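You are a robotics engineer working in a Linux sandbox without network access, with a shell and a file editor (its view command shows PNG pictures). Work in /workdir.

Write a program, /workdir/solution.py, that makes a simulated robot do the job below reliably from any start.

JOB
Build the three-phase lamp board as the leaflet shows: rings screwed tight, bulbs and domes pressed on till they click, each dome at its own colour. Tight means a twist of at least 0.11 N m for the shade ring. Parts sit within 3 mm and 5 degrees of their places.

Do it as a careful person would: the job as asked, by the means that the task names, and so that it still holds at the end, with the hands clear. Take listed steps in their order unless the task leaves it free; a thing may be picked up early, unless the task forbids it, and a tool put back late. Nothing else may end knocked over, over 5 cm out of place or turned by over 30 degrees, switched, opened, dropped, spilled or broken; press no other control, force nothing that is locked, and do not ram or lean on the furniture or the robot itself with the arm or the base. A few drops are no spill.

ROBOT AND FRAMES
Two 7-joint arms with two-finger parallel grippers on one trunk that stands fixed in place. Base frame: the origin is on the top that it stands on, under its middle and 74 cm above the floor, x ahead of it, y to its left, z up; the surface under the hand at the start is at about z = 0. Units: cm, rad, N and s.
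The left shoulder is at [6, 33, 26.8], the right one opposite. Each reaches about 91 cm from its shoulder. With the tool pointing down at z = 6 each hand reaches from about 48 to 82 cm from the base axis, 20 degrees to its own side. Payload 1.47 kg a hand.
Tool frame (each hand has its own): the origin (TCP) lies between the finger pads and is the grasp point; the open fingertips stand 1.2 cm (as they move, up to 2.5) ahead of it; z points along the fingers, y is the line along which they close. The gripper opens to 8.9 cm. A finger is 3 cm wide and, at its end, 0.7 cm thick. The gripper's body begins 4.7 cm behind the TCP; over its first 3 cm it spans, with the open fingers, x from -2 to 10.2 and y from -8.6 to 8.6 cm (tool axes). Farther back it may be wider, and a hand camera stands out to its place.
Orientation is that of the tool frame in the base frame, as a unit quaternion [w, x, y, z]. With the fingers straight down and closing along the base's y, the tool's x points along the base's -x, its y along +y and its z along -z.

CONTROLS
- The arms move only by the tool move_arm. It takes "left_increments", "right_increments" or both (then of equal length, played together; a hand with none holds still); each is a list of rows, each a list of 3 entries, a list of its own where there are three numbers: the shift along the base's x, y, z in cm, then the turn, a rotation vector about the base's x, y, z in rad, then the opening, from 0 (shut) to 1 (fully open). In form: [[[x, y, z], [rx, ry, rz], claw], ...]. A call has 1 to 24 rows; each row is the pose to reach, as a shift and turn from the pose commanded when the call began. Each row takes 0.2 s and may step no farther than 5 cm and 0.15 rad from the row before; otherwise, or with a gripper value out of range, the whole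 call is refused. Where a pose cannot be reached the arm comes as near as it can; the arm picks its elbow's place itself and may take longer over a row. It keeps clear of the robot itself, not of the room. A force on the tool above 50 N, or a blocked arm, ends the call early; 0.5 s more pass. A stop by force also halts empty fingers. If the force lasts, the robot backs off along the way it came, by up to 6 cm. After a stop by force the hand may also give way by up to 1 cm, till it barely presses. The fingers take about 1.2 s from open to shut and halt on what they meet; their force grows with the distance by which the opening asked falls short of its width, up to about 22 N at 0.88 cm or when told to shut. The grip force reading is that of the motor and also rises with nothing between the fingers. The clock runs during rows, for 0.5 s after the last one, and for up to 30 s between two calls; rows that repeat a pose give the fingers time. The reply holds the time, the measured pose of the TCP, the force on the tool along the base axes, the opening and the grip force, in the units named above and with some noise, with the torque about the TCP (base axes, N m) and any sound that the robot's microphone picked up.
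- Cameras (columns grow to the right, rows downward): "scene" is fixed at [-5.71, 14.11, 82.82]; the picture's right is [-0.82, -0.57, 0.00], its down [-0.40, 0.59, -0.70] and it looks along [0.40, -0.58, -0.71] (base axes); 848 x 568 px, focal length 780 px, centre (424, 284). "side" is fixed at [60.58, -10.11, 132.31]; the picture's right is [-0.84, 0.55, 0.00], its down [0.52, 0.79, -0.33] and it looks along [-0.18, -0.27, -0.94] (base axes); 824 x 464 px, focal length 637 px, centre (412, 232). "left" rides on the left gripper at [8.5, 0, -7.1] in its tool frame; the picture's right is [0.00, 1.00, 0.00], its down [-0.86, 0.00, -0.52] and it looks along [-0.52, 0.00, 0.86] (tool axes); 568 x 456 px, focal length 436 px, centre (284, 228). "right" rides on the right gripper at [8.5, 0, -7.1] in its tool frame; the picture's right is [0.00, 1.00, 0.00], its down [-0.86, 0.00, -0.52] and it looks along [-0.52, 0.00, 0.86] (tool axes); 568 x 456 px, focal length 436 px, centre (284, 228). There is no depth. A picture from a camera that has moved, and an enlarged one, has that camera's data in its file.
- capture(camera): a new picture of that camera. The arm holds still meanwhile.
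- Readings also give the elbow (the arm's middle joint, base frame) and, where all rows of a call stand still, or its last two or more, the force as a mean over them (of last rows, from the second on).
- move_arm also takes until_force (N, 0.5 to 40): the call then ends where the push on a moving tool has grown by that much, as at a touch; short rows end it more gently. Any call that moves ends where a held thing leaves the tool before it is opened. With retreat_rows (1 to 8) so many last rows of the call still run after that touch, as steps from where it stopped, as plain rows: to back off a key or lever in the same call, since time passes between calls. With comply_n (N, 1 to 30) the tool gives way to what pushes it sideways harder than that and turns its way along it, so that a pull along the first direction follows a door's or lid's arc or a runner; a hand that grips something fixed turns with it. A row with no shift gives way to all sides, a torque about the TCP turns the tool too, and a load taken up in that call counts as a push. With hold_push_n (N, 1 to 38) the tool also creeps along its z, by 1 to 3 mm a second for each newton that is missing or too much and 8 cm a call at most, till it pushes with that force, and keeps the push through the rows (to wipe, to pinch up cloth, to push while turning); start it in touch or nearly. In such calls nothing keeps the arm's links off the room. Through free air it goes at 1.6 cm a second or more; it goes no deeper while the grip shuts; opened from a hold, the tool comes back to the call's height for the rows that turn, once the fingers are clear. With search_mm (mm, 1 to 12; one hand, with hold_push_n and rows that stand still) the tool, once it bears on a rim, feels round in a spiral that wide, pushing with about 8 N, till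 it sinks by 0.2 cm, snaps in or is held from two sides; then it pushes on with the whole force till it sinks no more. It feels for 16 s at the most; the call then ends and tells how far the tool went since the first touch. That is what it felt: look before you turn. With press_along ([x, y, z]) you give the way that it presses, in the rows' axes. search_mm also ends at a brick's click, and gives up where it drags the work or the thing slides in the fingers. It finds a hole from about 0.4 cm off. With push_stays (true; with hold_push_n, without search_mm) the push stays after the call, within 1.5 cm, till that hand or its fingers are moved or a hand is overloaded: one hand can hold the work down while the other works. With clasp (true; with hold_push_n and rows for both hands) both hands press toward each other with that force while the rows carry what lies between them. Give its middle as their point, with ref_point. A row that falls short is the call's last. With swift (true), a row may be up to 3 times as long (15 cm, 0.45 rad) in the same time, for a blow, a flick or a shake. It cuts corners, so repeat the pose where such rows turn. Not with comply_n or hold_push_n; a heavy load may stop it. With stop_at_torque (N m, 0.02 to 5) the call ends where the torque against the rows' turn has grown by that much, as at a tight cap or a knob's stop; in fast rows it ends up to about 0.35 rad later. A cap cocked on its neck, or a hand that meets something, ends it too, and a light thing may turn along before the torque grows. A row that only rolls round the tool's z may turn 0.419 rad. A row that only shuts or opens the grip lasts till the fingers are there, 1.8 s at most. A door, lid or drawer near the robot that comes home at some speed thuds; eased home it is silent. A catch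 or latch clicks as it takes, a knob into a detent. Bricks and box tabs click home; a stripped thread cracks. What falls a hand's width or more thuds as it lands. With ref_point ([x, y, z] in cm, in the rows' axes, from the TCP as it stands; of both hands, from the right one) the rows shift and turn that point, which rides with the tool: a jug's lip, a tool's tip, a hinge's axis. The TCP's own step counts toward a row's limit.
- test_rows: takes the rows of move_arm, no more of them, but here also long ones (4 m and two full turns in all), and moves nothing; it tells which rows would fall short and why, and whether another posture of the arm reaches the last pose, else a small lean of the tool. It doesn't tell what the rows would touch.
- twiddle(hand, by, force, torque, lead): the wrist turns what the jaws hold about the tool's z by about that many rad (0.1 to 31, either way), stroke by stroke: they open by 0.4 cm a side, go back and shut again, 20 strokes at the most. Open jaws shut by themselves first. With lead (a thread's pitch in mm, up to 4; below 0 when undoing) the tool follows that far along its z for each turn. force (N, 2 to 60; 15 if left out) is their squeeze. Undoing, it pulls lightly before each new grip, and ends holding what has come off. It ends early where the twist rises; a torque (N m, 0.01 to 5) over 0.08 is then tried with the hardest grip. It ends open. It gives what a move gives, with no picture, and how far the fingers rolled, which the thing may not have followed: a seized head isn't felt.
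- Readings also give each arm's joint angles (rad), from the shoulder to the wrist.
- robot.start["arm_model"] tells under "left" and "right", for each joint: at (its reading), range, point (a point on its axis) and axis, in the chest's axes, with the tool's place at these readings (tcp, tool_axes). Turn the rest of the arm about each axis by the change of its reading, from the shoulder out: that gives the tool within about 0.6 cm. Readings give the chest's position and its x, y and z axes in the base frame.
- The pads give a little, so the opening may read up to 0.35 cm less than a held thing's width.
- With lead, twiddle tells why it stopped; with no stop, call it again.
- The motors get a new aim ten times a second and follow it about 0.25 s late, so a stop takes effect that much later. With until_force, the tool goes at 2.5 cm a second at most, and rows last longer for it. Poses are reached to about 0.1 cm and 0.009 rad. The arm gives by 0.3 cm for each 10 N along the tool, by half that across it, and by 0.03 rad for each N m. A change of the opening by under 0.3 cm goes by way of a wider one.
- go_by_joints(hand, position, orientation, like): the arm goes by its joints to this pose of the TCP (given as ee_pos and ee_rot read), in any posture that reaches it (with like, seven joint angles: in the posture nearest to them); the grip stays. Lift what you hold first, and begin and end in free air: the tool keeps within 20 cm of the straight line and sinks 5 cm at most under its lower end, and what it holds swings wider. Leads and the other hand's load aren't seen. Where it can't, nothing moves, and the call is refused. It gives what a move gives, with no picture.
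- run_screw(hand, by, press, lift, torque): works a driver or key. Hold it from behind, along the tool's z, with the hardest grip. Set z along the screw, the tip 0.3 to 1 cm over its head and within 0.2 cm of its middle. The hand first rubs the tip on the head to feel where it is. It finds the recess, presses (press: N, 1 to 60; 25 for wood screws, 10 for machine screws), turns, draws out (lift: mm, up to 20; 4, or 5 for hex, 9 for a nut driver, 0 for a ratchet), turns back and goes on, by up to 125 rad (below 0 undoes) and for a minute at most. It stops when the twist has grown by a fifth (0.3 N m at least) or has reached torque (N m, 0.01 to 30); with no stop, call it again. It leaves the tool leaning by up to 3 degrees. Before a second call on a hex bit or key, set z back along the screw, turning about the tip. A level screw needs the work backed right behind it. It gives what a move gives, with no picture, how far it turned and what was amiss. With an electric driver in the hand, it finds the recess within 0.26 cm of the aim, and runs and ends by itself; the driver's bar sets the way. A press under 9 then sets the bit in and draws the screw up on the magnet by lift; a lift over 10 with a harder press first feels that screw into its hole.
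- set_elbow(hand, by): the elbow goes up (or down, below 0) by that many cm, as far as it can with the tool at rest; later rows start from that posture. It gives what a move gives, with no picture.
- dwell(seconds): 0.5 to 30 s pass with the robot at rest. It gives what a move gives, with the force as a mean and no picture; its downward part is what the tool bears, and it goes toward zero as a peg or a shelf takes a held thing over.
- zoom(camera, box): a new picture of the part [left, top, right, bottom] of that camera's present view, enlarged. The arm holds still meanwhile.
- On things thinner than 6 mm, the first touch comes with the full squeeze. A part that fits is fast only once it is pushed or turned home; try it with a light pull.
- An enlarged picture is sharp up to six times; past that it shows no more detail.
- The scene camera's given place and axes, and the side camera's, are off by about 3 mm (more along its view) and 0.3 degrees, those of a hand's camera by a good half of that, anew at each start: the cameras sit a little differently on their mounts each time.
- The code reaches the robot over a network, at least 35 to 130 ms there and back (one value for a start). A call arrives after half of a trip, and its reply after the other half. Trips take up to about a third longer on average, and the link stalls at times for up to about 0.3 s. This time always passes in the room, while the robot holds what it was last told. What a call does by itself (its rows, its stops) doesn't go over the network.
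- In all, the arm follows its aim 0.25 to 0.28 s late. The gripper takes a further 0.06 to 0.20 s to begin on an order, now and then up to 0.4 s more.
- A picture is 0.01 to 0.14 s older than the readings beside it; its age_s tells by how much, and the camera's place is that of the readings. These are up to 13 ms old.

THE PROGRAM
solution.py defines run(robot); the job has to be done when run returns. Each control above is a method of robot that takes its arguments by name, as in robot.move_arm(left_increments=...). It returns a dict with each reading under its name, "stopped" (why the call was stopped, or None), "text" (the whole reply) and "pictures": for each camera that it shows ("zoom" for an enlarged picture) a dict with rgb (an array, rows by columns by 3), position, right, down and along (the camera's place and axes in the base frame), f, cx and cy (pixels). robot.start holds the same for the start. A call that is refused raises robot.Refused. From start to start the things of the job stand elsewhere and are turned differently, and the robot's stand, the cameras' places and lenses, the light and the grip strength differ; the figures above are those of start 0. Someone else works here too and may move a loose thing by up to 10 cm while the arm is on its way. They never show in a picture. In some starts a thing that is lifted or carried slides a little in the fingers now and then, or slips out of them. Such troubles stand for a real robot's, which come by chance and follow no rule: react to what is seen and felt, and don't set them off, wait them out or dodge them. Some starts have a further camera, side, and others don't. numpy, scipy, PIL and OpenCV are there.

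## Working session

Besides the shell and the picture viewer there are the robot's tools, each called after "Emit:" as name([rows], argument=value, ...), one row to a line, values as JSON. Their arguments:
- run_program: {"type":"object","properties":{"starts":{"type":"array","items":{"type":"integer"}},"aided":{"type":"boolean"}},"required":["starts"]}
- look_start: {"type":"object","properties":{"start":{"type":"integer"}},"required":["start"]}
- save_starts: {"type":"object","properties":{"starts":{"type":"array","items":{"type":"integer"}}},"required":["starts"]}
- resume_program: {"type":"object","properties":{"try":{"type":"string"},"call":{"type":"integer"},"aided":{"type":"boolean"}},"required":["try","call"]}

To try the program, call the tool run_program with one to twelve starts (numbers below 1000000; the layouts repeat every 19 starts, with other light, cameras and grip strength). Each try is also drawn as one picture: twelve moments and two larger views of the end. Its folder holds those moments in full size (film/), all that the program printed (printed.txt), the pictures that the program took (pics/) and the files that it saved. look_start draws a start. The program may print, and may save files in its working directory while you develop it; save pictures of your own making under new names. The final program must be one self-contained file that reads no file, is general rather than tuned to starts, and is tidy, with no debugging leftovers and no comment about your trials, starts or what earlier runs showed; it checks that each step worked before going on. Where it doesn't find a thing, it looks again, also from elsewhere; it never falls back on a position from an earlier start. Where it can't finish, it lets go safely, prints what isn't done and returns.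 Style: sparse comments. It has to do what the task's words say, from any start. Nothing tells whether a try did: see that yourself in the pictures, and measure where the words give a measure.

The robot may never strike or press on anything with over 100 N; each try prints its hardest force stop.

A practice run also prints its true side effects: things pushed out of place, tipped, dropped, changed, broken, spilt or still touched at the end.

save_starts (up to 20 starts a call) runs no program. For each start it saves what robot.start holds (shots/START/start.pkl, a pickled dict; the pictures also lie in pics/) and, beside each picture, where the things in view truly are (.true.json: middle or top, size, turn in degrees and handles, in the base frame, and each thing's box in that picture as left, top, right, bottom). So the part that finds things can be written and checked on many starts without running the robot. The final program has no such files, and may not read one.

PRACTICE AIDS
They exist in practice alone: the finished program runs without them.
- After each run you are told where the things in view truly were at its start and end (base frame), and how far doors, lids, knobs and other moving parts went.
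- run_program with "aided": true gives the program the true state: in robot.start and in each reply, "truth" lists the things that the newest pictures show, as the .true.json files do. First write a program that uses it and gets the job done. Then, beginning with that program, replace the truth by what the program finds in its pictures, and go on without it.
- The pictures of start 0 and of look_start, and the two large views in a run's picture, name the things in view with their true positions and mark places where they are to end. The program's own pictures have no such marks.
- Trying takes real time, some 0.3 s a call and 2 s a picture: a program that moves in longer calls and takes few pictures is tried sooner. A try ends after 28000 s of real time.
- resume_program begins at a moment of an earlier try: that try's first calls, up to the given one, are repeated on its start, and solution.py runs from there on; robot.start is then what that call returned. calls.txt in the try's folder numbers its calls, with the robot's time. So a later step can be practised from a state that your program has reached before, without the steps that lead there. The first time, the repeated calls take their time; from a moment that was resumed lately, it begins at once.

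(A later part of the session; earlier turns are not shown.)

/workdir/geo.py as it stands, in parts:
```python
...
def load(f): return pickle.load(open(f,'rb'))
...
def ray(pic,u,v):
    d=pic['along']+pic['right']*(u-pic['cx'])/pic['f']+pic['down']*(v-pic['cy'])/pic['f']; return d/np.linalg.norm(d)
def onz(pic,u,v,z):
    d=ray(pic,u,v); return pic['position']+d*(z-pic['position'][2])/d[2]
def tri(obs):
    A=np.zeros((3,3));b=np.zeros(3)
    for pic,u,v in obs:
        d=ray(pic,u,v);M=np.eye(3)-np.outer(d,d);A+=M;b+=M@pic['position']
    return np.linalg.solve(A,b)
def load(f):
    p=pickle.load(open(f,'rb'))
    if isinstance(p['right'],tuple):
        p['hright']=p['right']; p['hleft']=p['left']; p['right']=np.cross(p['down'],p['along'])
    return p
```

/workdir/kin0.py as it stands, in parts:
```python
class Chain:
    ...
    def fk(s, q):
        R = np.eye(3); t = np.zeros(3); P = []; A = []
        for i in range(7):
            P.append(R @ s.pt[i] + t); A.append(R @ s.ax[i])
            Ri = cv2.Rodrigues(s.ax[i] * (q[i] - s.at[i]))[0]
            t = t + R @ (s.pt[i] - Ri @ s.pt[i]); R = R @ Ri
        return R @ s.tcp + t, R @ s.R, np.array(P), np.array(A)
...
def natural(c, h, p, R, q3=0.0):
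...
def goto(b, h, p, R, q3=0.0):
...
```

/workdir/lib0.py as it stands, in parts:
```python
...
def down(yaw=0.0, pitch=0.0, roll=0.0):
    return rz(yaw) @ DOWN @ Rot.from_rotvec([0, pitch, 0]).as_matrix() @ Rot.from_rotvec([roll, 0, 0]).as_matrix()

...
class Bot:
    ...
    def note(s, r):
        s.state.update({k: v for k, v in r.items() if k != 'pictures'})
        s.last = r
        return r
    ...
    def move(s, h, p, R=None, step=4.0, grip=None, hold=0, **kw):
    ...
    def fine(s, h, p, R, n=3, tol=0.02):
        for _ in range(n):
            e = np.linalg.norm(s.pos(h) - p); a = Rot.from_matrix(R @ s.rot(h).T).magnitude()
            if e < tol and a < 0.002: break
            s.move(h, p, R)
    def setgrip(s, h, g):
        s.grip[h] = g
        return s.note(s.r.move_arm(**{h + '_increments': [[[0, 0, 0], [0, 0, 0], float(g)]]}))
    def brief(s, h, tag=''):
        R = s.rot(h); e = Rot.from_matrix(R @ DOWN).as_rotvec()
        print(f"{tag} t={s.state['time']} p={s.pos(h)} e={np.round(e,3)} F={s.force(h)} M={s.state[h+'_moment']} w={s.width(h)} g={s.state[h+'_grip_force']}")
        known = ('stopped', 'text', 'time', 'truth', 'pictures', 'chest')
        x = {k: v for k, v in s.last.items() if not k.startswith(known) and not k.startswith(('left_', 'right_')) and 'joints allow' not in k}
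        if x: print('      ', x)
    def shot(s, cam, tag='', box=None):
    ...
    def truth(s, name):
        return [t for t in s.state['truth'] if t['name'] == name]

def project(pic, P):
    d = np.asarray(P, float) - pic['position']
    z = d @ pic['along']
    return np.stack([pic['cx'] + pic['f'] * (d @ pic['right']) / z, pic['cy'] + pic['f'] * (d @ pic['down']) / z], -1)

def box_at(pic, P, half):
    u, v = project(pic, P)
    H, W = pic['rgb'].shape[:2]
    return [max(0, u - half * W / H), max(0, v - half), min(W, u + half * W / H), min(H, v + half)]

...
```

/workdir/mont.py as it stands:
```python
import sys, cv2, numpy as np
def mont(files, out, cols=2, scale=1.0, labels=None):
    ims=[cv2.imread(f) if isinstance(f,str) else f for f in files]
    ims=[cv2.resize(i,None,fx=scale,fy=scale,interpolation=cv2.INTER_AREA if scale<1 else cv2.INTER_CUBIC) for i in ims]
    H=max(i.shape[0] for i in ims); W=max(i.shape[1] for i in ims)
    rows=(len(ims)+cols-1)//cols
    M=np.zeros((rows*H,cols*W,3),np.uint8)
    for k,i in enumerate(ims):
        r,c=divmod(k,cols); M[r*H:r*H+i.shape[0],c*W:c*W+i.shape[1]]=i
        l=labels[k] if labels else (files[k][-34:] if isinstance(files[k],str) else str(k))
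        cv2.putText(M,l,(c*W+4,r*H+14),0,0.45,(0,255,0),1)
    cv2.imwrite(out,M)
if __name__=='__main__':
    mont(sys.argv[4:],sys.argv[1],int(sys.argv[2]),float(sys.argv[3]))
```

View /workdir/v/a.png

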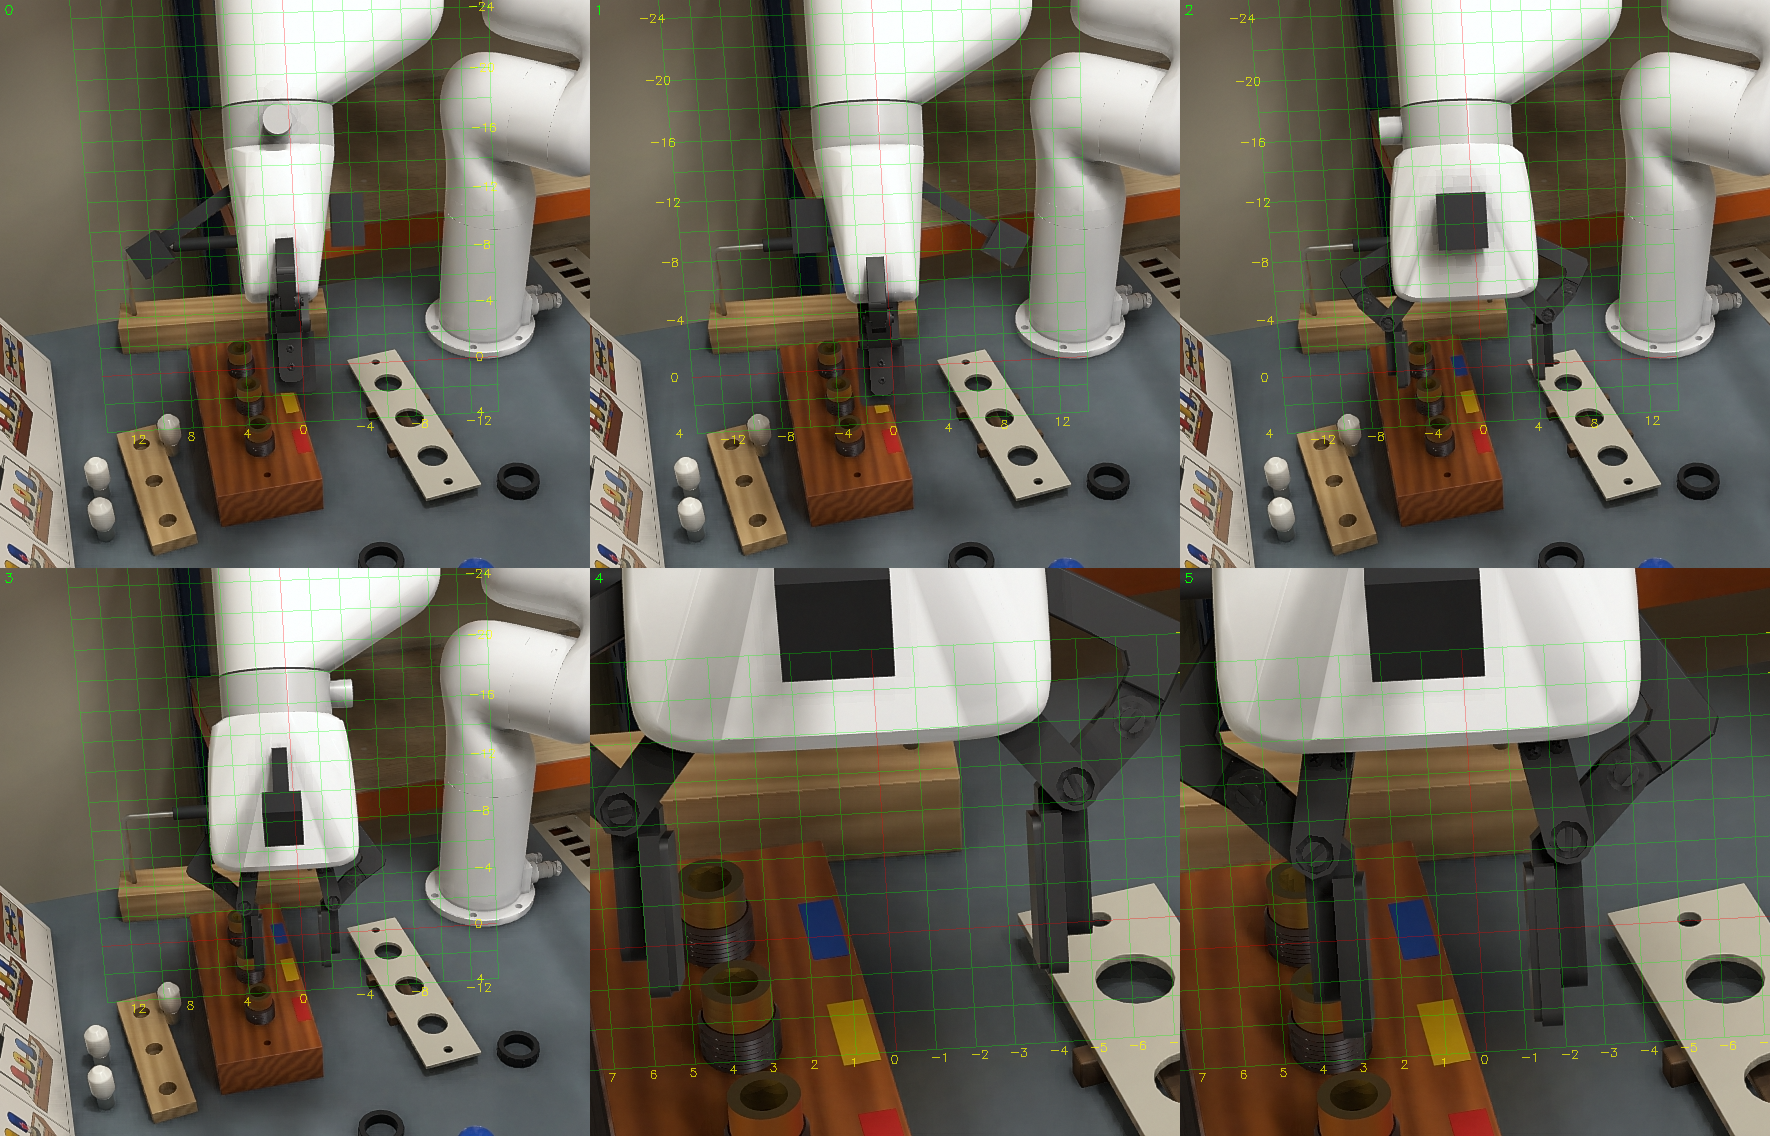

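View /workdir/v/c.png

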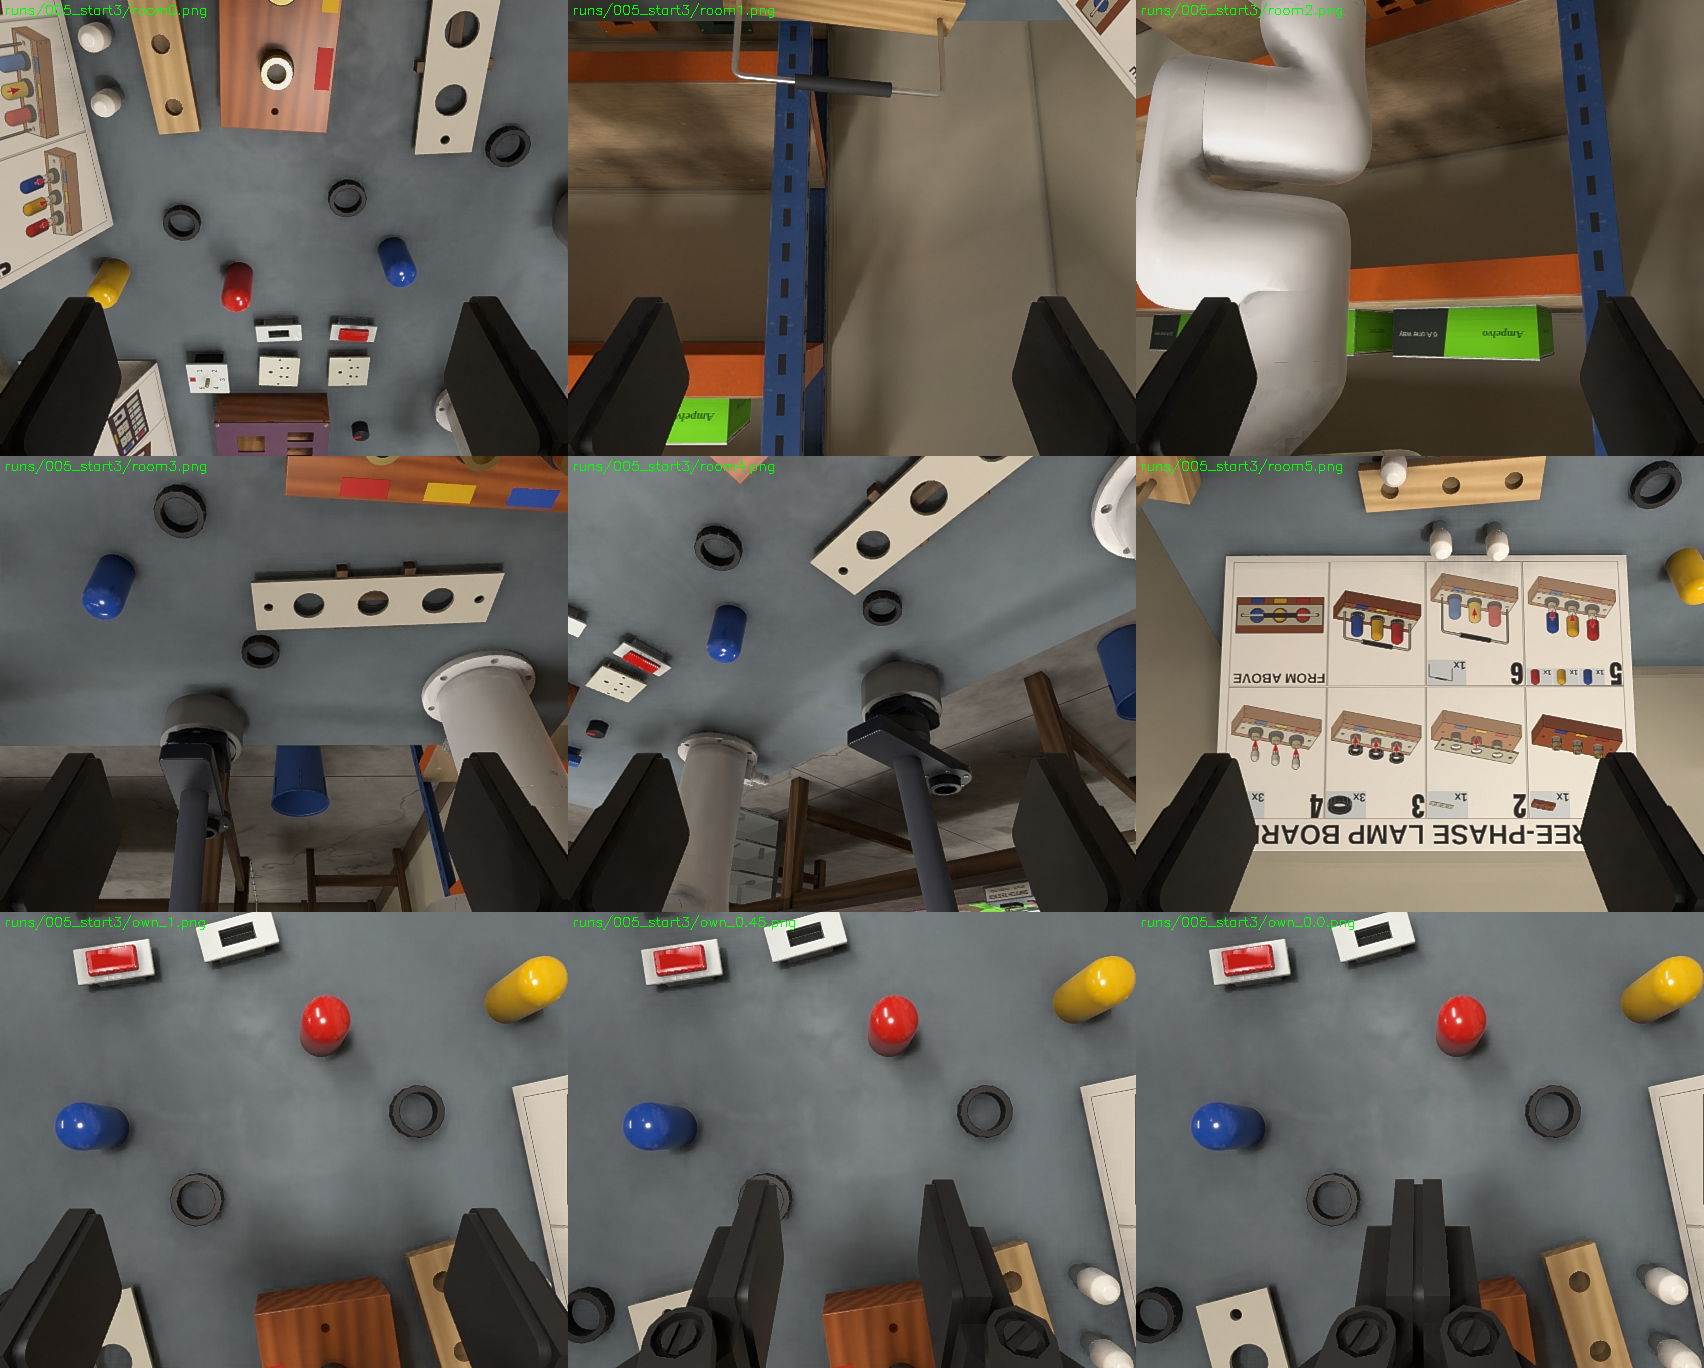

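```bash
cd /workdir; python3 - <<'E'
exec(open('geo.py').read())
d='runs/005_start3/'
r=[load(d+f'room{k}.pkl') for k in range(6)]
a=tri([(r[1],198,342),(r[2],441,254)]);print('beam low',a); print('beam top',tri([(r[1],194,389),(r[2],445,293)]))
def ony(p,u,v,y):
    d=ray(p,u,v); return p['position']+d*(y-p['position'][1])/d[1]
y=a[1]
print('post',ony(r[1],236,342,y),ony(r[1],210,50,y),ony(r[1],242,50,y),'low beam',ony(r[1],100,52,y),ony(r[1],100,81,y))
print('table edge',onz(r[1],440,20,0), onz(r[3],100,289,0), onz(r[5],560,210,0))
print('bracket',tri([(r[3],160,300),(r[4],281,281)]),tri([(r[3],200,300),(r[4],318,265)]))
print('mast foot',onz(r[3],204,238,0),onz(r[4],332,205,0))
print('pole',ony(r[3],190,440,0),ony(r[4],366,440,0),ony(r[4],341,310,0))
print('leaflet',onz(r[5],91,99,0.2),onz(r[5],490,99,0.2),onz(r[5],284,394,26.5))
sc=load(d+'scene3.pkl')
print(onz(sc,222,470,0), onz(sc,40,517,0))
d='runs/004_start3/'
b=[load(d+f'board{k}.pkl') for k in range(6)]
print('holes',tri([(b[0],137,216),(b[1],135,210),(b[2],80,212),(b[3],174,97),(b[4],295,64),(b[5],162,310)]),tri([(b[0],431.5,235),(b[1],431,227),(b[2],488.5,239),(b[3],381,333),(b[4],277,348),(b[5],419,126)]))
print('holders',tri([(b[0],184,219),(b[1],184,237),(b[3],210,151),(b[4],291,136),(b[5],199,294)]),tri([(b[0],284,226),(b[1],284,243),(b[3],284,235),(b[4],284,237),(b[5],284,235)]),tri([(b[0],384,232),(b[1],383,249),(b[3],351,310),(b[4],279,324),(b[5],375,170)]))
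for n,(u,v) in dict(c1=(52,111),c2=(529,142),c3=(41,308),l1=(130,121),l2=(200,125),l3=(129,149),y1=(255,128),y2=(325,133),r1=(380,136),r2=(450,141)).items(): print(n,onz(b[2],u,v,3.6))
p=load(d+'late0.pkl')
for n,(u,v) in dict(c1=(123,194),c2=(449,177),c3=(128,275),h1=(146,233),h2=(201,231),h3=(288,226),h4=(375,222),h5=(431,219),e1=(180,231),e2=(222,231),s1=(139.5,233),s2=(152.5,233)).items(): print(n,onz(p,u,v,1.6))
print('batten',onz(p,236,180,1.2),onz(p,249,180,1.2),onz(p,322,175,1.2),onz(p,335,175,1.2),onz(p,334,272,1.2))
b0=load(d+'bow0.pkl');b1=load(d+'bow1.pkl')
print('handle',tri([(b0,290,152),(b1,338,194)]),tri([(b0,265,304),(b1,237,312)]))
print('stand',onz(b0,273,80,3.6),onz(b0,334,90,3.6),onz(b0,224,367,3.6),onz(b0,286,376,3.6))
E
```

```text
beam low [ 25.5  -55.36  35.41]
beam top [ 25.89 -51.92  40.  ]
post [ 29.6  -55.36  35.28] [ 25.19 -55.36  -2.4 ] [ 29.46 -55.36  -2.4 ] low beam [ 10.56 -55.36  -2.07] [ 10.97 -55.36   2.22]
table edge [ 52.57 -46.49   0.  ] [-5.92 15.38  0.  ] [72.84 18.69  0.  ]
bracket [6.61 2.59 9.42] [ 4.43 -1.08  7.98]
mast foot [ 5.04 -0.58  0.  ] [ 4.12 -3.4   0.  ]
pole [-5.46  0.   19.86] [-3.17  0.   24.5 ] [-0.71  0.   10.98]
leaflet [ 53.74 -40.57   0.2 ] [53.73  1.52  0.2 ] [ 67.96 -20.12  26.5 ]
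[54.65  0.57  0.  ] [73.78  0.88  0.  ]
holes [ 34.45 -31.95   3.68] [ 35.62 -12.15   3.66]
holders [ 34.7  -28.14   6.5 ] [ 35.09 -22.06   6.5 ] [ 35.43 -15.99   6.53]
c1 [ 29.47 -33.41   3.6 ]
c2 [ 30.87 -10.14   3.6 ]
c3 [ 39.1 -33.9   3.6]
l1 [ 29.94 -29.59   3.6 ]
l2 [ 30.12 -26.17   3.6 ]
l3 [ 31.31 -29.63   3.6 ]
y1 [ 30.25 -23.48   3.6 ]
y2 [ 30.48 -20.07   3.6 ]
r1 [ 30.61 -17.39   3.6 ]
r2 [ 30.84 -13.98   3.6 ]
c1 [ 17.28 -29.94   1.6 ]
c2 [16.25 -7.6   1.6 ]
c3 [ 22.84 -29.63   1.6 ]
h1 [ 19.96 -28.37   1.6 ]
h2 [ 19.85 -24.59   1.6 ]
h3 [ 19.54 -18.62   1.6 ]
h4 [ 19.29 -12.67   1.6 ]
h5 [19.11 -8.84  1.6 ]
e1 [ 19.84 -26.03   1.6 ]
e2 [ 19.85 -23.15   1.6 ]
s1 [ 19.96 -28.82   1.6 ]
s2 [ 19.97 -27.93   1.6 ]
batten [ 16.32 -22.21   1.2 ] [ 16.33 -21.31   1.2 ] [ 16.01 -16.24   1.2 ] [ 16.02 -15.34   1.2 ] [ 22.75 -15.44   1.2 ]
handle [ 29.56 -39.91  11.93] [ 38.57 -41.34  12.31]
stand [ 22.43 -41.11   3.6 ] [ 23.19 -36.3    3.6 ] [ 45.05 -44.86   3.6 ] [ 45.75 -39.98   3.6 ]
```

```bash
cd /workdir; cat >> kin0.py <<'E'

def tip(w):
    return np.sqrt(30.25 - (3.5465 - (8.89 - w) / 2) ** 2) - 3.004

def init(robot):
    b = Bot(robot); st = robot.start
    if 'arm_model' in st: b.chains = {h: Chain(st['arm_model'][h], np.array(st['chest position'])) for h in ('left', 'right')}
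    return b

def tr(b, name, cam='scene'):
    b.shot(cam)
    print('   truth', [(t['centre'], t['yaw'], t['tilt'], t['foot_top_z']) for t in b.truth(name)])

def lower(b, h, p, R, f, step=0.5, **kw):
    r = b.move(h, p, R, step=step, until_force=f, **kw); b.brief(h, 'lower'); return r
E
cat > exp.py <<'E'
def run(robot):
    b = init(robot); h = 'right'; sc = robot.start['pictures']['scene']
    goto(b, 'left', [10, 65, 30], down(0.9))
    B = np.array([35.08, -22.03, 0]); by = np.radians(-93.7); u = np.array([np.cos(by), np.sin(by), 0])
    R = down(-1.57)
    goto(b, h, [27, -6, 12], R); b.setgrip(h, 0)
    b.move(h, [27, -6, 3.2], R); lower(b, h, [27, -6, 2], R, 3, 0.2)
    b.move(h, [27, -6, 12], R)
    p = B + [3, 0, 0] - 3 * u
    b.move(h, p + [0, 0, 12], R); b.move(h, p + [0, 0, 6.8], R); lower(b, h, p + [0, 0, 5], R, 3, 0.2)
    b.move(h, p + [0, 0, 12], R)
    b.move(h, B + [0, 0, 12], R); b.move(h, B + [0, 0, 10], R); lower(b, h, B + [0, 0, 8], R, 3, 0.2)
    b.move(h, B + [0, 0, 14], R)
    P = np.array([19.7, -18.5, 0]); R = down(np.radians(-87))
    b.move(h, P + [0, 0, 14], R, grip=0.85); b.move(h, P + [0, 0, 3.15], R); b.fine(h, P + [0, 0, 3.15], R); b.brief(h)
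    b.setgrip(h, 0); b.brief(h, 'shut'); b.shot(h, 'plate_grip')
    b.move(h, P + [0, 0, 11], R); b.brief(h, 'lifted'); b.note(robot.dwell(seconds=1)); b.brief(h)
    R = down(by)
    b.move(h, B + [0, 0, 10], R); b.fine(h, B + [0, 0, 10], R); b.brief(h); tr(b, 'front plate'); b.shot(h, 'plate_over')
    b.shot('scene', 's_plate_over', box_at(sc, B + [0, 0, 6], 100))
    lower(b, h, B + [0, 0, 5], R, 4, 0.4)
    b.shot('scene', 's_plate_on', box_at(sc, B + [0, 0, 6], 100)); tr(b, 'front plate')
    b.setgrip(h, 0.8); b.move(h, B + [0, 0, 14], R); tr(b, 'front plate'); tr(b, 'lamp board'); b.shot(h, 'plate_done')
E
cat lib0.py kin0.py exp.py > solution.py
```

```text
(no output)
```

Emit:
run_program(starts=[3], aided=true)

```text
start 3: the program ran to its end; ended at 48 s after 38 calls; force stops 0; side effects: none; picture: runs/006_start3/film.png
truly, at the start (base frame, cm): lamp board middle [35.1, -22.0, 3.5], turned -94.0 degrees; front plate middle [19.7, -18.5, 1.4], turned -87.0 degrees; guard bow middle [34.2, -40.5, 6.6], turned -10.0 degrees; shade ring middle [12.5, -7.6, 0.6], turned -9.0 degrees; push-in bulb middle [50.7, -12.7, 2.3], turned -117.0 degrees; red lamp dome middle [40.2, 8.6, 2.9], turned 128.0 degrees; shade ring middle [28.1, -1.8, 0.6], turned 53.0 degrees; push-in bulb middle [50.5, -18.1, 2.3], turned -95.0 degrees; yellow lamp dome middle [55.0, 8.1, 2.9], turned -153.0 degrees; shade ring middle [46.1, 1.2, 0.6], turned -117.0 degrees; push-in bulb middle [43.2, -22.2, 2.3], turned 180.0 degrees; blue lamp dome middle [22.3, 5.1, 2.9], turned -99.0 degrees; guard stand middle [34.2, -40.5, 1.8], turned -10.0 degrees; lamp board leaflet middle [63.4, -19.5, 13.3], turned -90.0 degrees; bulb block middle [45.6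, -17.3, 0.7], turned -85.0 degrees; fan regulator middle [45.0, 24.3, 2.0], turned -90.0 degrees
truly, at the end (base frame, cm): lamp board middle [35.1, -22.0, 3.5], turned -94.0 degrees; front plate middle [19.7, -18.5, 1.4], turned -87.0 degrees; guard bow middle [34.2, -40.5, 6.6], turned -10.0 degrees; shade ring middle [12.5, -7.6, 0.6], turned -9.0 degrees; push-in bulb middle [50.7, -12.7, 2.3], turned -117.0 degrees; red lamp dome middle [40.2, 8.6, 2.9], turned 128.0 degrees; shade ring middle [28.1, -1.8, 0.6], turned 53.0 degrees; push-in bulb middle [50.5, -18.1, 2.3], turned -95.0 degrees; yellow lamp dome middle [55.0, 8.1, 2.9], turned -153.0 degrees; shade ring middle [46.1, 1.2, 0.6], turned -117.0 degrees; push-in bulb middle [43.2, -22.2, 2.3], turned 180.0 degrees; blue lamp dome middle [22.3, 5.1, 2.9], turned -99.0 degrees; bulb block middle [45.6, -17.3, 0.7], turned -85.0 degrees; plate rest middle [19.7, -18.5, 0.6], turned -87.0 degrees; guard stand middle [34.2, -40.5, 1.8], turned -10.0 degrees; lamp board leaflet middle [63.4, -19.5, 13.3], turned -90.0 degrees
 0.02, 0.04] w=0.0 g=22.3
   stopped: stopped in row 6 (right hand): the force on the tool changed by as much as was asked; the commanded pose now lies on the row's line, as far along as the tool got
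lower t=26.3 p=[ 35.11 -22.03   9.45] e=[-0.007 -0.002 -1.568] F=[-0.4  0.7  0.5] M=[-0.02, -0.01, -0.03] w=0.0 g=22.3
   stopped: stopped in row 2 (right hand): the arm was blocked (upper arm on something outside); the commanded pose is now the measured one
   stopped: stopped in row 1 (right hand): the arm was blocked (upper arm on something outside); the commanded pose is now the measured one
   stopped: stopped in row 1 (right hand): the arm was blocked (upper arm on something outside); the commanded pose is now the measured one
   stopped: stopped in row 1 (right hand): the arm was blocked (upper arm on something outside); the commanded pose is now the measured one
 t=34.8 p=[ 20.32 -19.29  13.81] e=[-0.009  0.004 -1.557] F=[0.5 0.4 0.8] M=[0.0, -0.03, 0.0] w=7.58 g=0.0
       {'the right upper arm leant on something, up to 121 N': '', 'hardest press of base, trunk or arm so far': '119 N', 'stops so far': 4}
shut t=36.8 p=[ 20.32 -19.29  13.8 ] e=[-0.009  0.004 -1.557] F=[-1.2  0.   0.4] M=[0.0, 0.01, -0.02] w=0.01 g=22.8
       {'hardest press of base, trunk or arm so far': '119 N', 'stops so far': 4}
lifted t=37.8 p=[ 19.75 -18.4   11.02] e=[-0.004 -0.004 -1.517] F=[ 0.4 -0.3 -0.3] M=[0.0, 0.01, 0.03] w=0.01 g=23.0
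       {'hardest press of base, trunk or arm so far': '119 N', 'stops so far': 4}
 t=39.3 p=[ 19.75 -18.41  11.02] e=[-0.002 -0.002 -1.517] F=[ 0.1 -0.2  0.5] M=[-0.04, -0.01, 0.01] w=0.01 g=22.7
       {'hardest press of base, trunk or arm so far': '119 N', 'stops so far': 4}
 t=43.3 p=[ 35.02 -22.09  10.09] e=[ 0.002 -0.    -1.637] F=[0.1 0.3 0.4] M=[-0.03, 0.0, 0.01] w=0.01 g=22.4
       {'hardest press of base, trunk or arm so far': '119 N', 'stops so far': 4}
   truth [([19.7, -18.5, 1.4], -87.0, 0, [1.2, 1.6])]
   stopped: stopped in row 4 (right hand): the force on the tool changed by as much as was asked; the commanded pose now lies on the row's line, as far along as the tool got
lower t=44.9 p=[ 34.94 -22.07   9.44] e=[-0.002 -0.    -1.637] F=[-0.1  0.   0.4] M=[-0.03, 0.0, 0.01] w=0.01 g=22.1
       {'hardest press of base, trunk or arm so far': '119 N', 'stops so far': 4}
   truth [([19.7, -18.5, 1.4], -87.0, 0, [1.2, 1.6])]
   truth [([19.7, -18.5, 1.4], -87.0, 0, [1.2, 1.6])]
   truth [([35.1, -22.0, 3.5], -94.0, 0, [0.0, 7.0])]
```

```bash
cd /workdir; head -12 runs/006_start3/printed.txt | cut -c1-220; cat runs/006_start3/calls.txt | head -30; python3 mont.py v/a.png 3 0.7 runs/006_start3/film/0[6-8]*
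```

```text
goto left [10 65 30] q [-1.45 -0.54  0.    2.33 -0.    1.35  2.6 ] got [-1.48 -0.54  0.03  2.33  0.01  1.35  2.58] err [-0.02  0.01 -0.03] 6.7 None
goto right [27 -6 12] q [ 0.91 -0.26  0.    2.65 -0.    0.75 -0.66] got [ 0.86 -0.26  0.06  2.65  0.02  0.75 -0.68] err [-0.06  0.07  0.  ] 11.3 None
   stopped: stopped in row 6 (right hand): the force on the tool changed by as much as was asked; the commanded pose now lies on the row's line, as far along as the tool got
lower t=16.4 p=[27.05 -6.07  2.43] e=[ 0.002 -0.002 -1.576] F=[-0.3  0.1  0.7] M=[0.0, 0.01, 0.0] w=0.0 g=22.2
   stopped: stopped in row 5 (right hand): the force on the tool changed by as much as was asked; the commanded pose now lies on the row's line, as far along as the tool got
lower t=21.7 p=[ 38.34 -19.01   6.43] e=[ 0.002 -0.004 -1.571] F=[-0.6 -0.6  1.1] M=[0.0, 0.02, 0.04] w=0.0 g=22.3
   stopped: stopped in row 6 (right hand): the force on the tool changed by as much as was asked; the commanded pose now lies on the row's line, as far along as the tool got
lower t=26.3 p=[ 35.11 -22.03   9.45] e=[-0.007 -0.002 -1.568] F=[-0.4  0.7  0.5] M=[-0.02, -0.01, -0.03] w=0.0 g=22.3
   stopped: stopped in row 2 (right hand): the arm was blocked (upper arm on something outside); the commanded pose is now the measured one
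   stopped: stopped in row 1 (right hand): the arm was blocked (upper arm on something outside); the commanded pose is now the measured one
   stopped: stopped in row 1 (right hand): the arm was blocked (upper arm on something outside); the commanded pose is now the measured one
   stopped: stopped in row 1 (right hand): the arm was blocked (upper arm on something outside); the commanded pose is now the measured one
1 6.7 s go_by_joints
2 11.3 s go_by_joints
3 13.3 s move_arm
4 14.6 s move_arm
5 16.4 s move_arm
6 17.6 s move_arm
7 19.2 s move_arm
8 20.2 s move_arm
9 21.7 s move_arm
10 22.8 s move_arm
11 23.8 s move_arm
12 24.6 s move_arm
13 26.3 s move_arm
14 27.3 s move_arm
15 28.7 s move_arm
16 30.5 s move_arm
17 31.4 s move_arm
18 33.0 s move_arm
19 34.8 s move_arm
20 36.8 s move_arm
21 36.9 s capture
22 37.8 s move_arm
23 39.3 s dwell
24 40.8 s move_arm
25 41.5 s move_arm
26 42.4 s move_arm
27 43.3 s move_arm
28 43.4 s capture
29 43.5 s capture
30 43.6 s zoom
```

View /workdir/v/a.png

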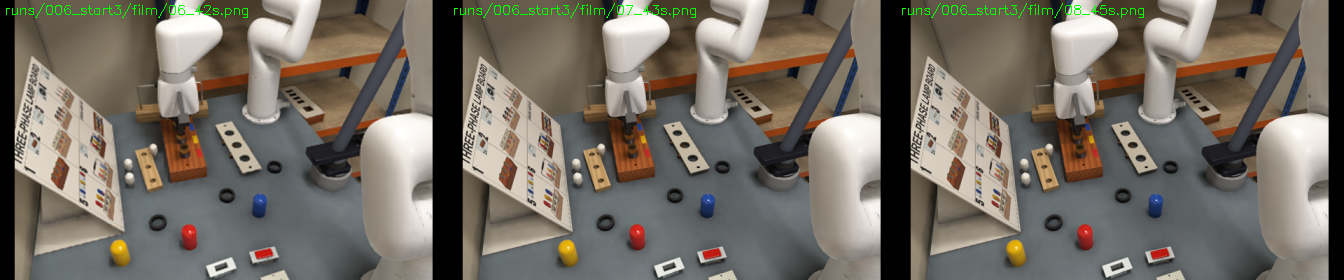

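```bash
cd /workdir; cat > sph.py <<'E'
# link index, x, y, z (from the shoulder, all joints at zero), radius
def line(k,a,b,n):
    return [[k,*(np.array(a)+(np.array(b)-np.array(a))*t)] for t in np.linspace(0,1,n)]
SP=np.array(line(0,(0,0,-24,5),(0,0,-12,4.8),4)
 +line(1,(0,0,-8,5),(0,0,0,5.5),3)+line(1,(0,-1,0,5.5),(0,5,0,5.2),2)
 +line(2,(0,8,0,5.4),(0,8,10,5),4)+line(2,(0,4,13,5),(0,0,15,5),2)+line(2,(0,0,18,4.8),(0,0,18,4.8),1)
 +line(3,(1,0,22,4.8),(5.25,0,29.3,5),3)+line(3,(5.25,4,29.3,4.6),(5.25,4,29.3,4.6),1)
 +line(4,(5.25,7.5,29.3,4.6),(-2.5,7,39,4.4),4)+line(4,(-2.5,3,40,4.5),(-2.5,0,42,4.5),2)+line(4,(-2.5,0,46,4.3),(-2.5,0,46,4.3),1)
 +line(5,(-2.5,0,50,4.3),(-2.5,-4,57,3.8),3)+line(5,(-2.5,-4,63.5,4.3),(-2.5,-4,63.5,4.3),1)
 +line(6,(-2.5,1,63.5,4.4),(-10.1,0,63.5,4.6),3)+line(6,(-10.1,0,60,4.4),(-10.1,0,70,4.2),3))
def spheres(c,q):
    Rs=[np.eye(3)];ts=[np.zeros(3)];R=np.eye(3);t=np.zeros(3)
    x,Q,P,A=c.fk(np.zeros(7))
    for i in range(7):
        Ri=cv2.Rodrigues(A[i]*q[i])[0]; t=t+R@(P[i]-Ri@P[i]);R=R@Ri;Rs.append(R);ts.append(t)
    return np.array([np.r_[Rs[int(s[0])]@(s[1:4]+P[0])+ts[int(s[0])],s[4]] for s in SP])
def overlay(pic,S):
    im=np.ascontiguousarray(pic['rgb'][:,:,::-1]).copy()
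    cols=[(0,0,255),(0,160,0),(255,0,0),(0,160,255),(255,0,255),(200,200,0),(0,0,0)]
    for k,s in enumerate(S):
        z=(s[:3]-pic['position'])@pic['along']
        if z>5: cv2.circle(im,tuple(map(int,project(pic,s[:3]))),int(pic['f']*s[3]/z),cols[int(SP[k%len(SP),0])],1)
    return im
E
python3 - <<'E'
exec(open('geo.py').read());exec(open('sph.py').read())
ims=[]
for s,cam in ((2,'side'),(9,'side'),(9,'scene'),(4,'scene')):
    st=pickle.load(open(f'shots/{s}/start.pkl','rb'))
    S=np.vstack([spheres(Chain(st['arm_model'][h],np.array(st['chest position'])),st[h+'_joint angles']) for h in ('left','right')])
    ims.append(overlay(st['pictures'][cam],S))
mont(ims,'v/a.png',2,1)
c=Chain(st['arm_model']['right'],np.array(st['chest position']))
q=natural(c,'right',[20.32,-19.29,13.8],down(-1.557));print(q);print(spheres(c,q)[7:26])
E
```

```text
[ 0.76 -1.    0.    3.04  0.    1.1  -0.82]
[[  6.68 -33.72  26.8    5.5 ]
 [  2.53 -29.39  26.8    5.2 ]
 [  0.46 -27.22  26.8    5.4 ]
 [ -1.57 -29.16  28.6    5.27]
 [ -3.59 -31.09  30.4    5.13]
 [ -5.62 -33.03  32.2    5.  ]
 [ -4.68 -37.67  33.82   5.  ]
 [ -3.13 -41.72  34.9    5.  ]
 [ -4.96 -43.47  36.52   4.8 ]
 [ -7.   -45.42  39.52   4.8 ]
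 [ -8.39 -46.75  43.28   4.9 ]
 [ -9.78 -48.08  47.04   5.  ]
 [-12.55 -45.19  47.04   4.6 ]
 [-14.97 -42.66  47.05   4.6 ]
 [-11.92 -39.98  47.89   4.53]
 [ -8.88 -37.3   48.73   4.47]
 [ -5.84 -34.62  49.58   4.4 ]
 [ -2.43 -36.9   49.12   4.5 ]
 [  0.93 -37.83  48.22   4.5 ]]
```

View /workdir/v/a.png

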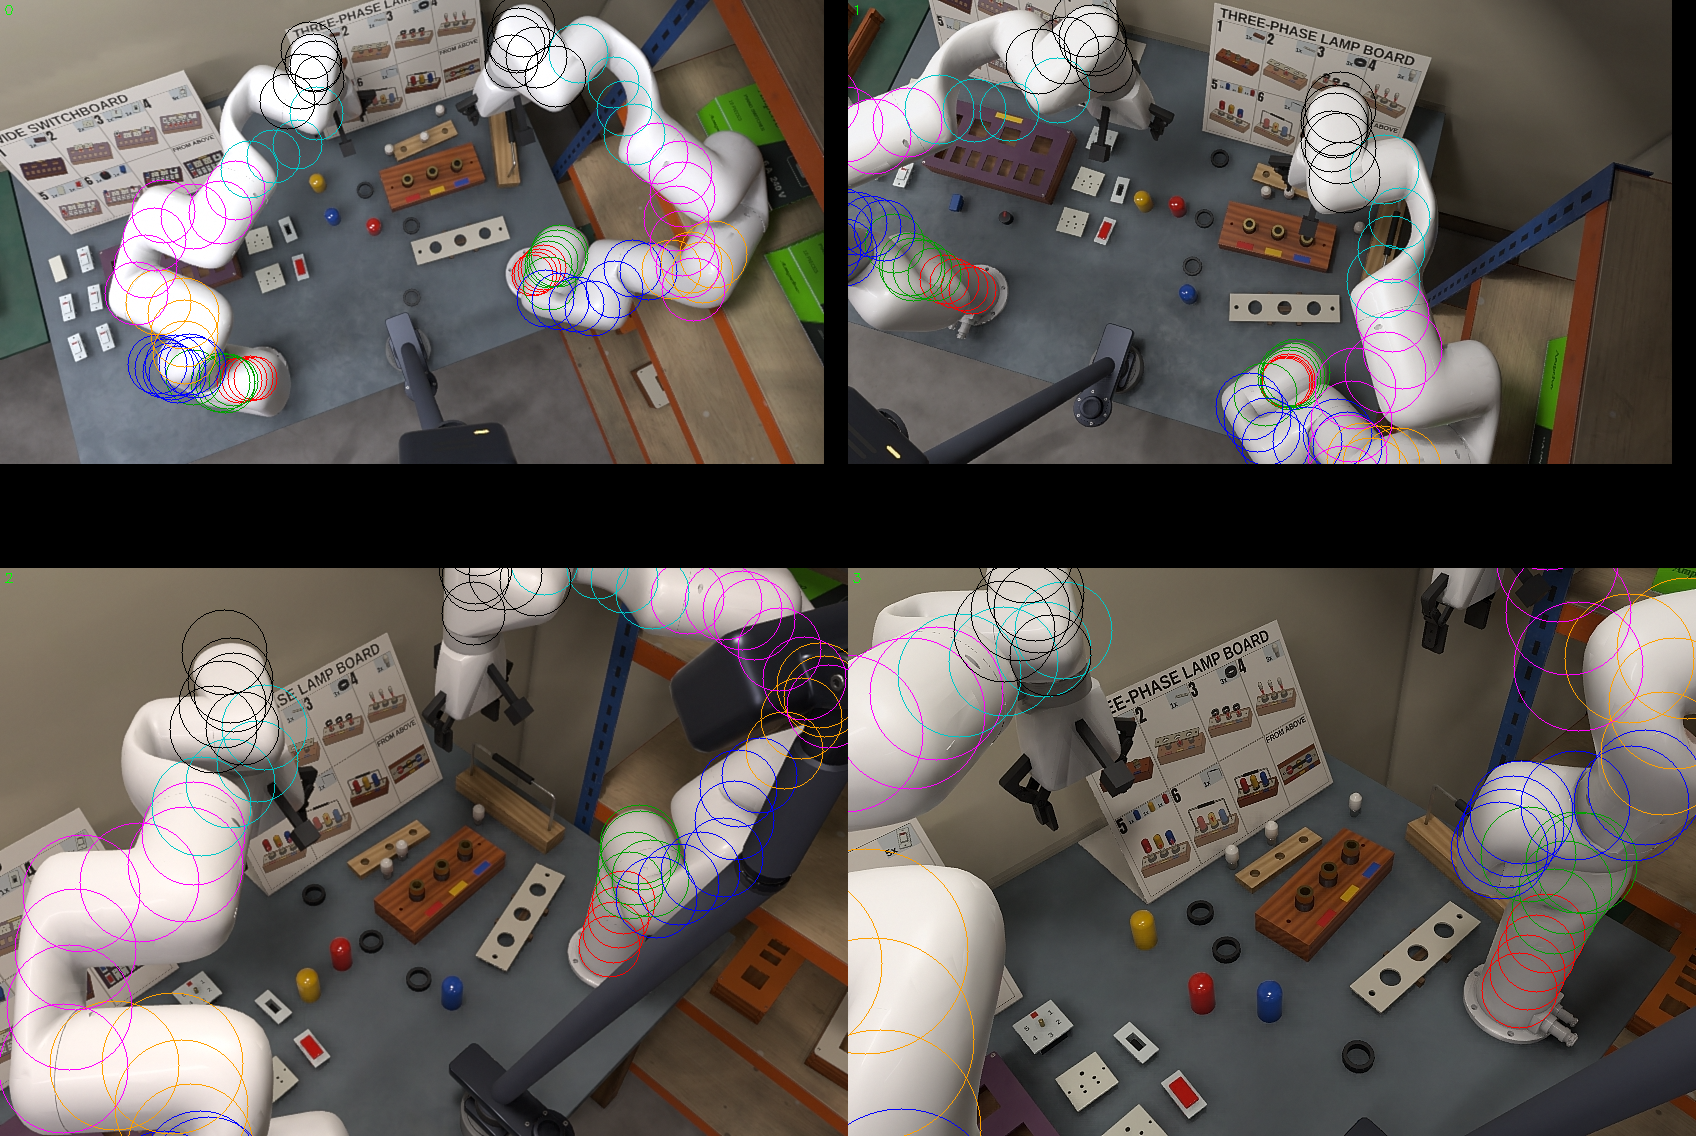

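```bash
cd /workdir; cat > sph.py <<'E'
def line(k,a,b,n):
    return [[k,*(np.array(a)+(np.array(b)-np.array(a))*t)] for t in np.linspace(0,1,n)]
SP=np.array(line(0,(0,0,-24,5),(0,0,-12,4.8),4)
 +line(1,(0,-1,-8,4.8),(0,-1,0,5.3),3)+line(1,(0,4,0,5.0),(0,4,0,5.0),1)
 +line(2,(0,8.5,0,5.3),(0,8.5,11,4.8),4)+line(2,(0,4,13,4.8),(0,0,14,5),2)+line(2,(0,0,18,4.8),(0,0,18,4.8),1)
 +line(3,(1,0,22,4.7),(5.25,1,29.3,4.7),3)+line(3,(5.25,-4,29.3,4.6),(5.25,-4,29.3,4.6),1)
 +line(4,(5.25,-8,29.3,4.6),(-2.5,-8,40,4.4),4)+line(4,(-2.5,-4,41,4.4),(-2.5,0,41,4.5),2)+line(4,(-2.5,0,46,4.4),(-2.5,0,46,4.4),1)
 +line(5,(-2.5,-1,50,4.2),(-2.5,-6.5,57,3.3),3)+line(5,(-2.5,-6,63.5,4.2),(-2.5,-6,63.5,4.2),1)
 +line(6,(-2.5,0,63.5,4.5),(-10.1,0,63.5,4.4),3)+line(6,(-10.1,0,60.5,4.2),(-10.1,0,70,4.2),3))
def spheres(c,q,h):
    Rs=[np.eye(3)];ts=[np.zeros(3)];R=np.eye(3);t=np.zeros(3)
    x,Q,P,A=c.fk(np.zeros(7)); m=np.array([1,1 if h=='right' else -1,1])
    for i in range(7):
        Ri=cv2.Rodrigues(A[i]*q[i])[0]; t=t+R@(P[i]-Ri@P[i]);R=R@Ri;Rs.append(R);ts.append(t)
    return np.array([np.r_[Rs[int(s[0])]@(s[1:4]*m+P[0])+ts[int(s[0])],s[4]] for s in SP])
def overlay(pic,S):
    im=np.ascontiguousarray(pic['rgb'][:,:,::-1]).copy()
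    cols=[(0,0,255),(0,160,0),(255,0,0),(0,160,255),(255,0,255),(200,200,0),(0,0,0)]
    for k,s in enumerate(S):
        z=(s[:3]-pic['position'])@pic['along']
        if z>5: cv2.circle(im,tuple(map(int,project(pic,s[:3]))),int(pic['f']*s[3]/z),cols[int(SP[k%len(SP),0])],1)
    return im
E
python3 - <<'E'
exec(open('geo.py').read());exec(open('sph.py').read())
ims=[]
for s,cam in ((2,'side'),(0,'side'),(17,'side'),(9,'scene')):
    st=pickle.load(open(f'shots/{s}/start.pkl','rb'))
    S=np.vstack([spheres(Chain(st['arm_model'][h],np.array(st['chest position'])),st[h+'_joint angles'],h) for h in ('left','right')])
    ims.append(overlay(st['pictures'][cam],S)[:464])
mont(ims,'v/a.png',2,1)
E
```

```text
(no output)
```

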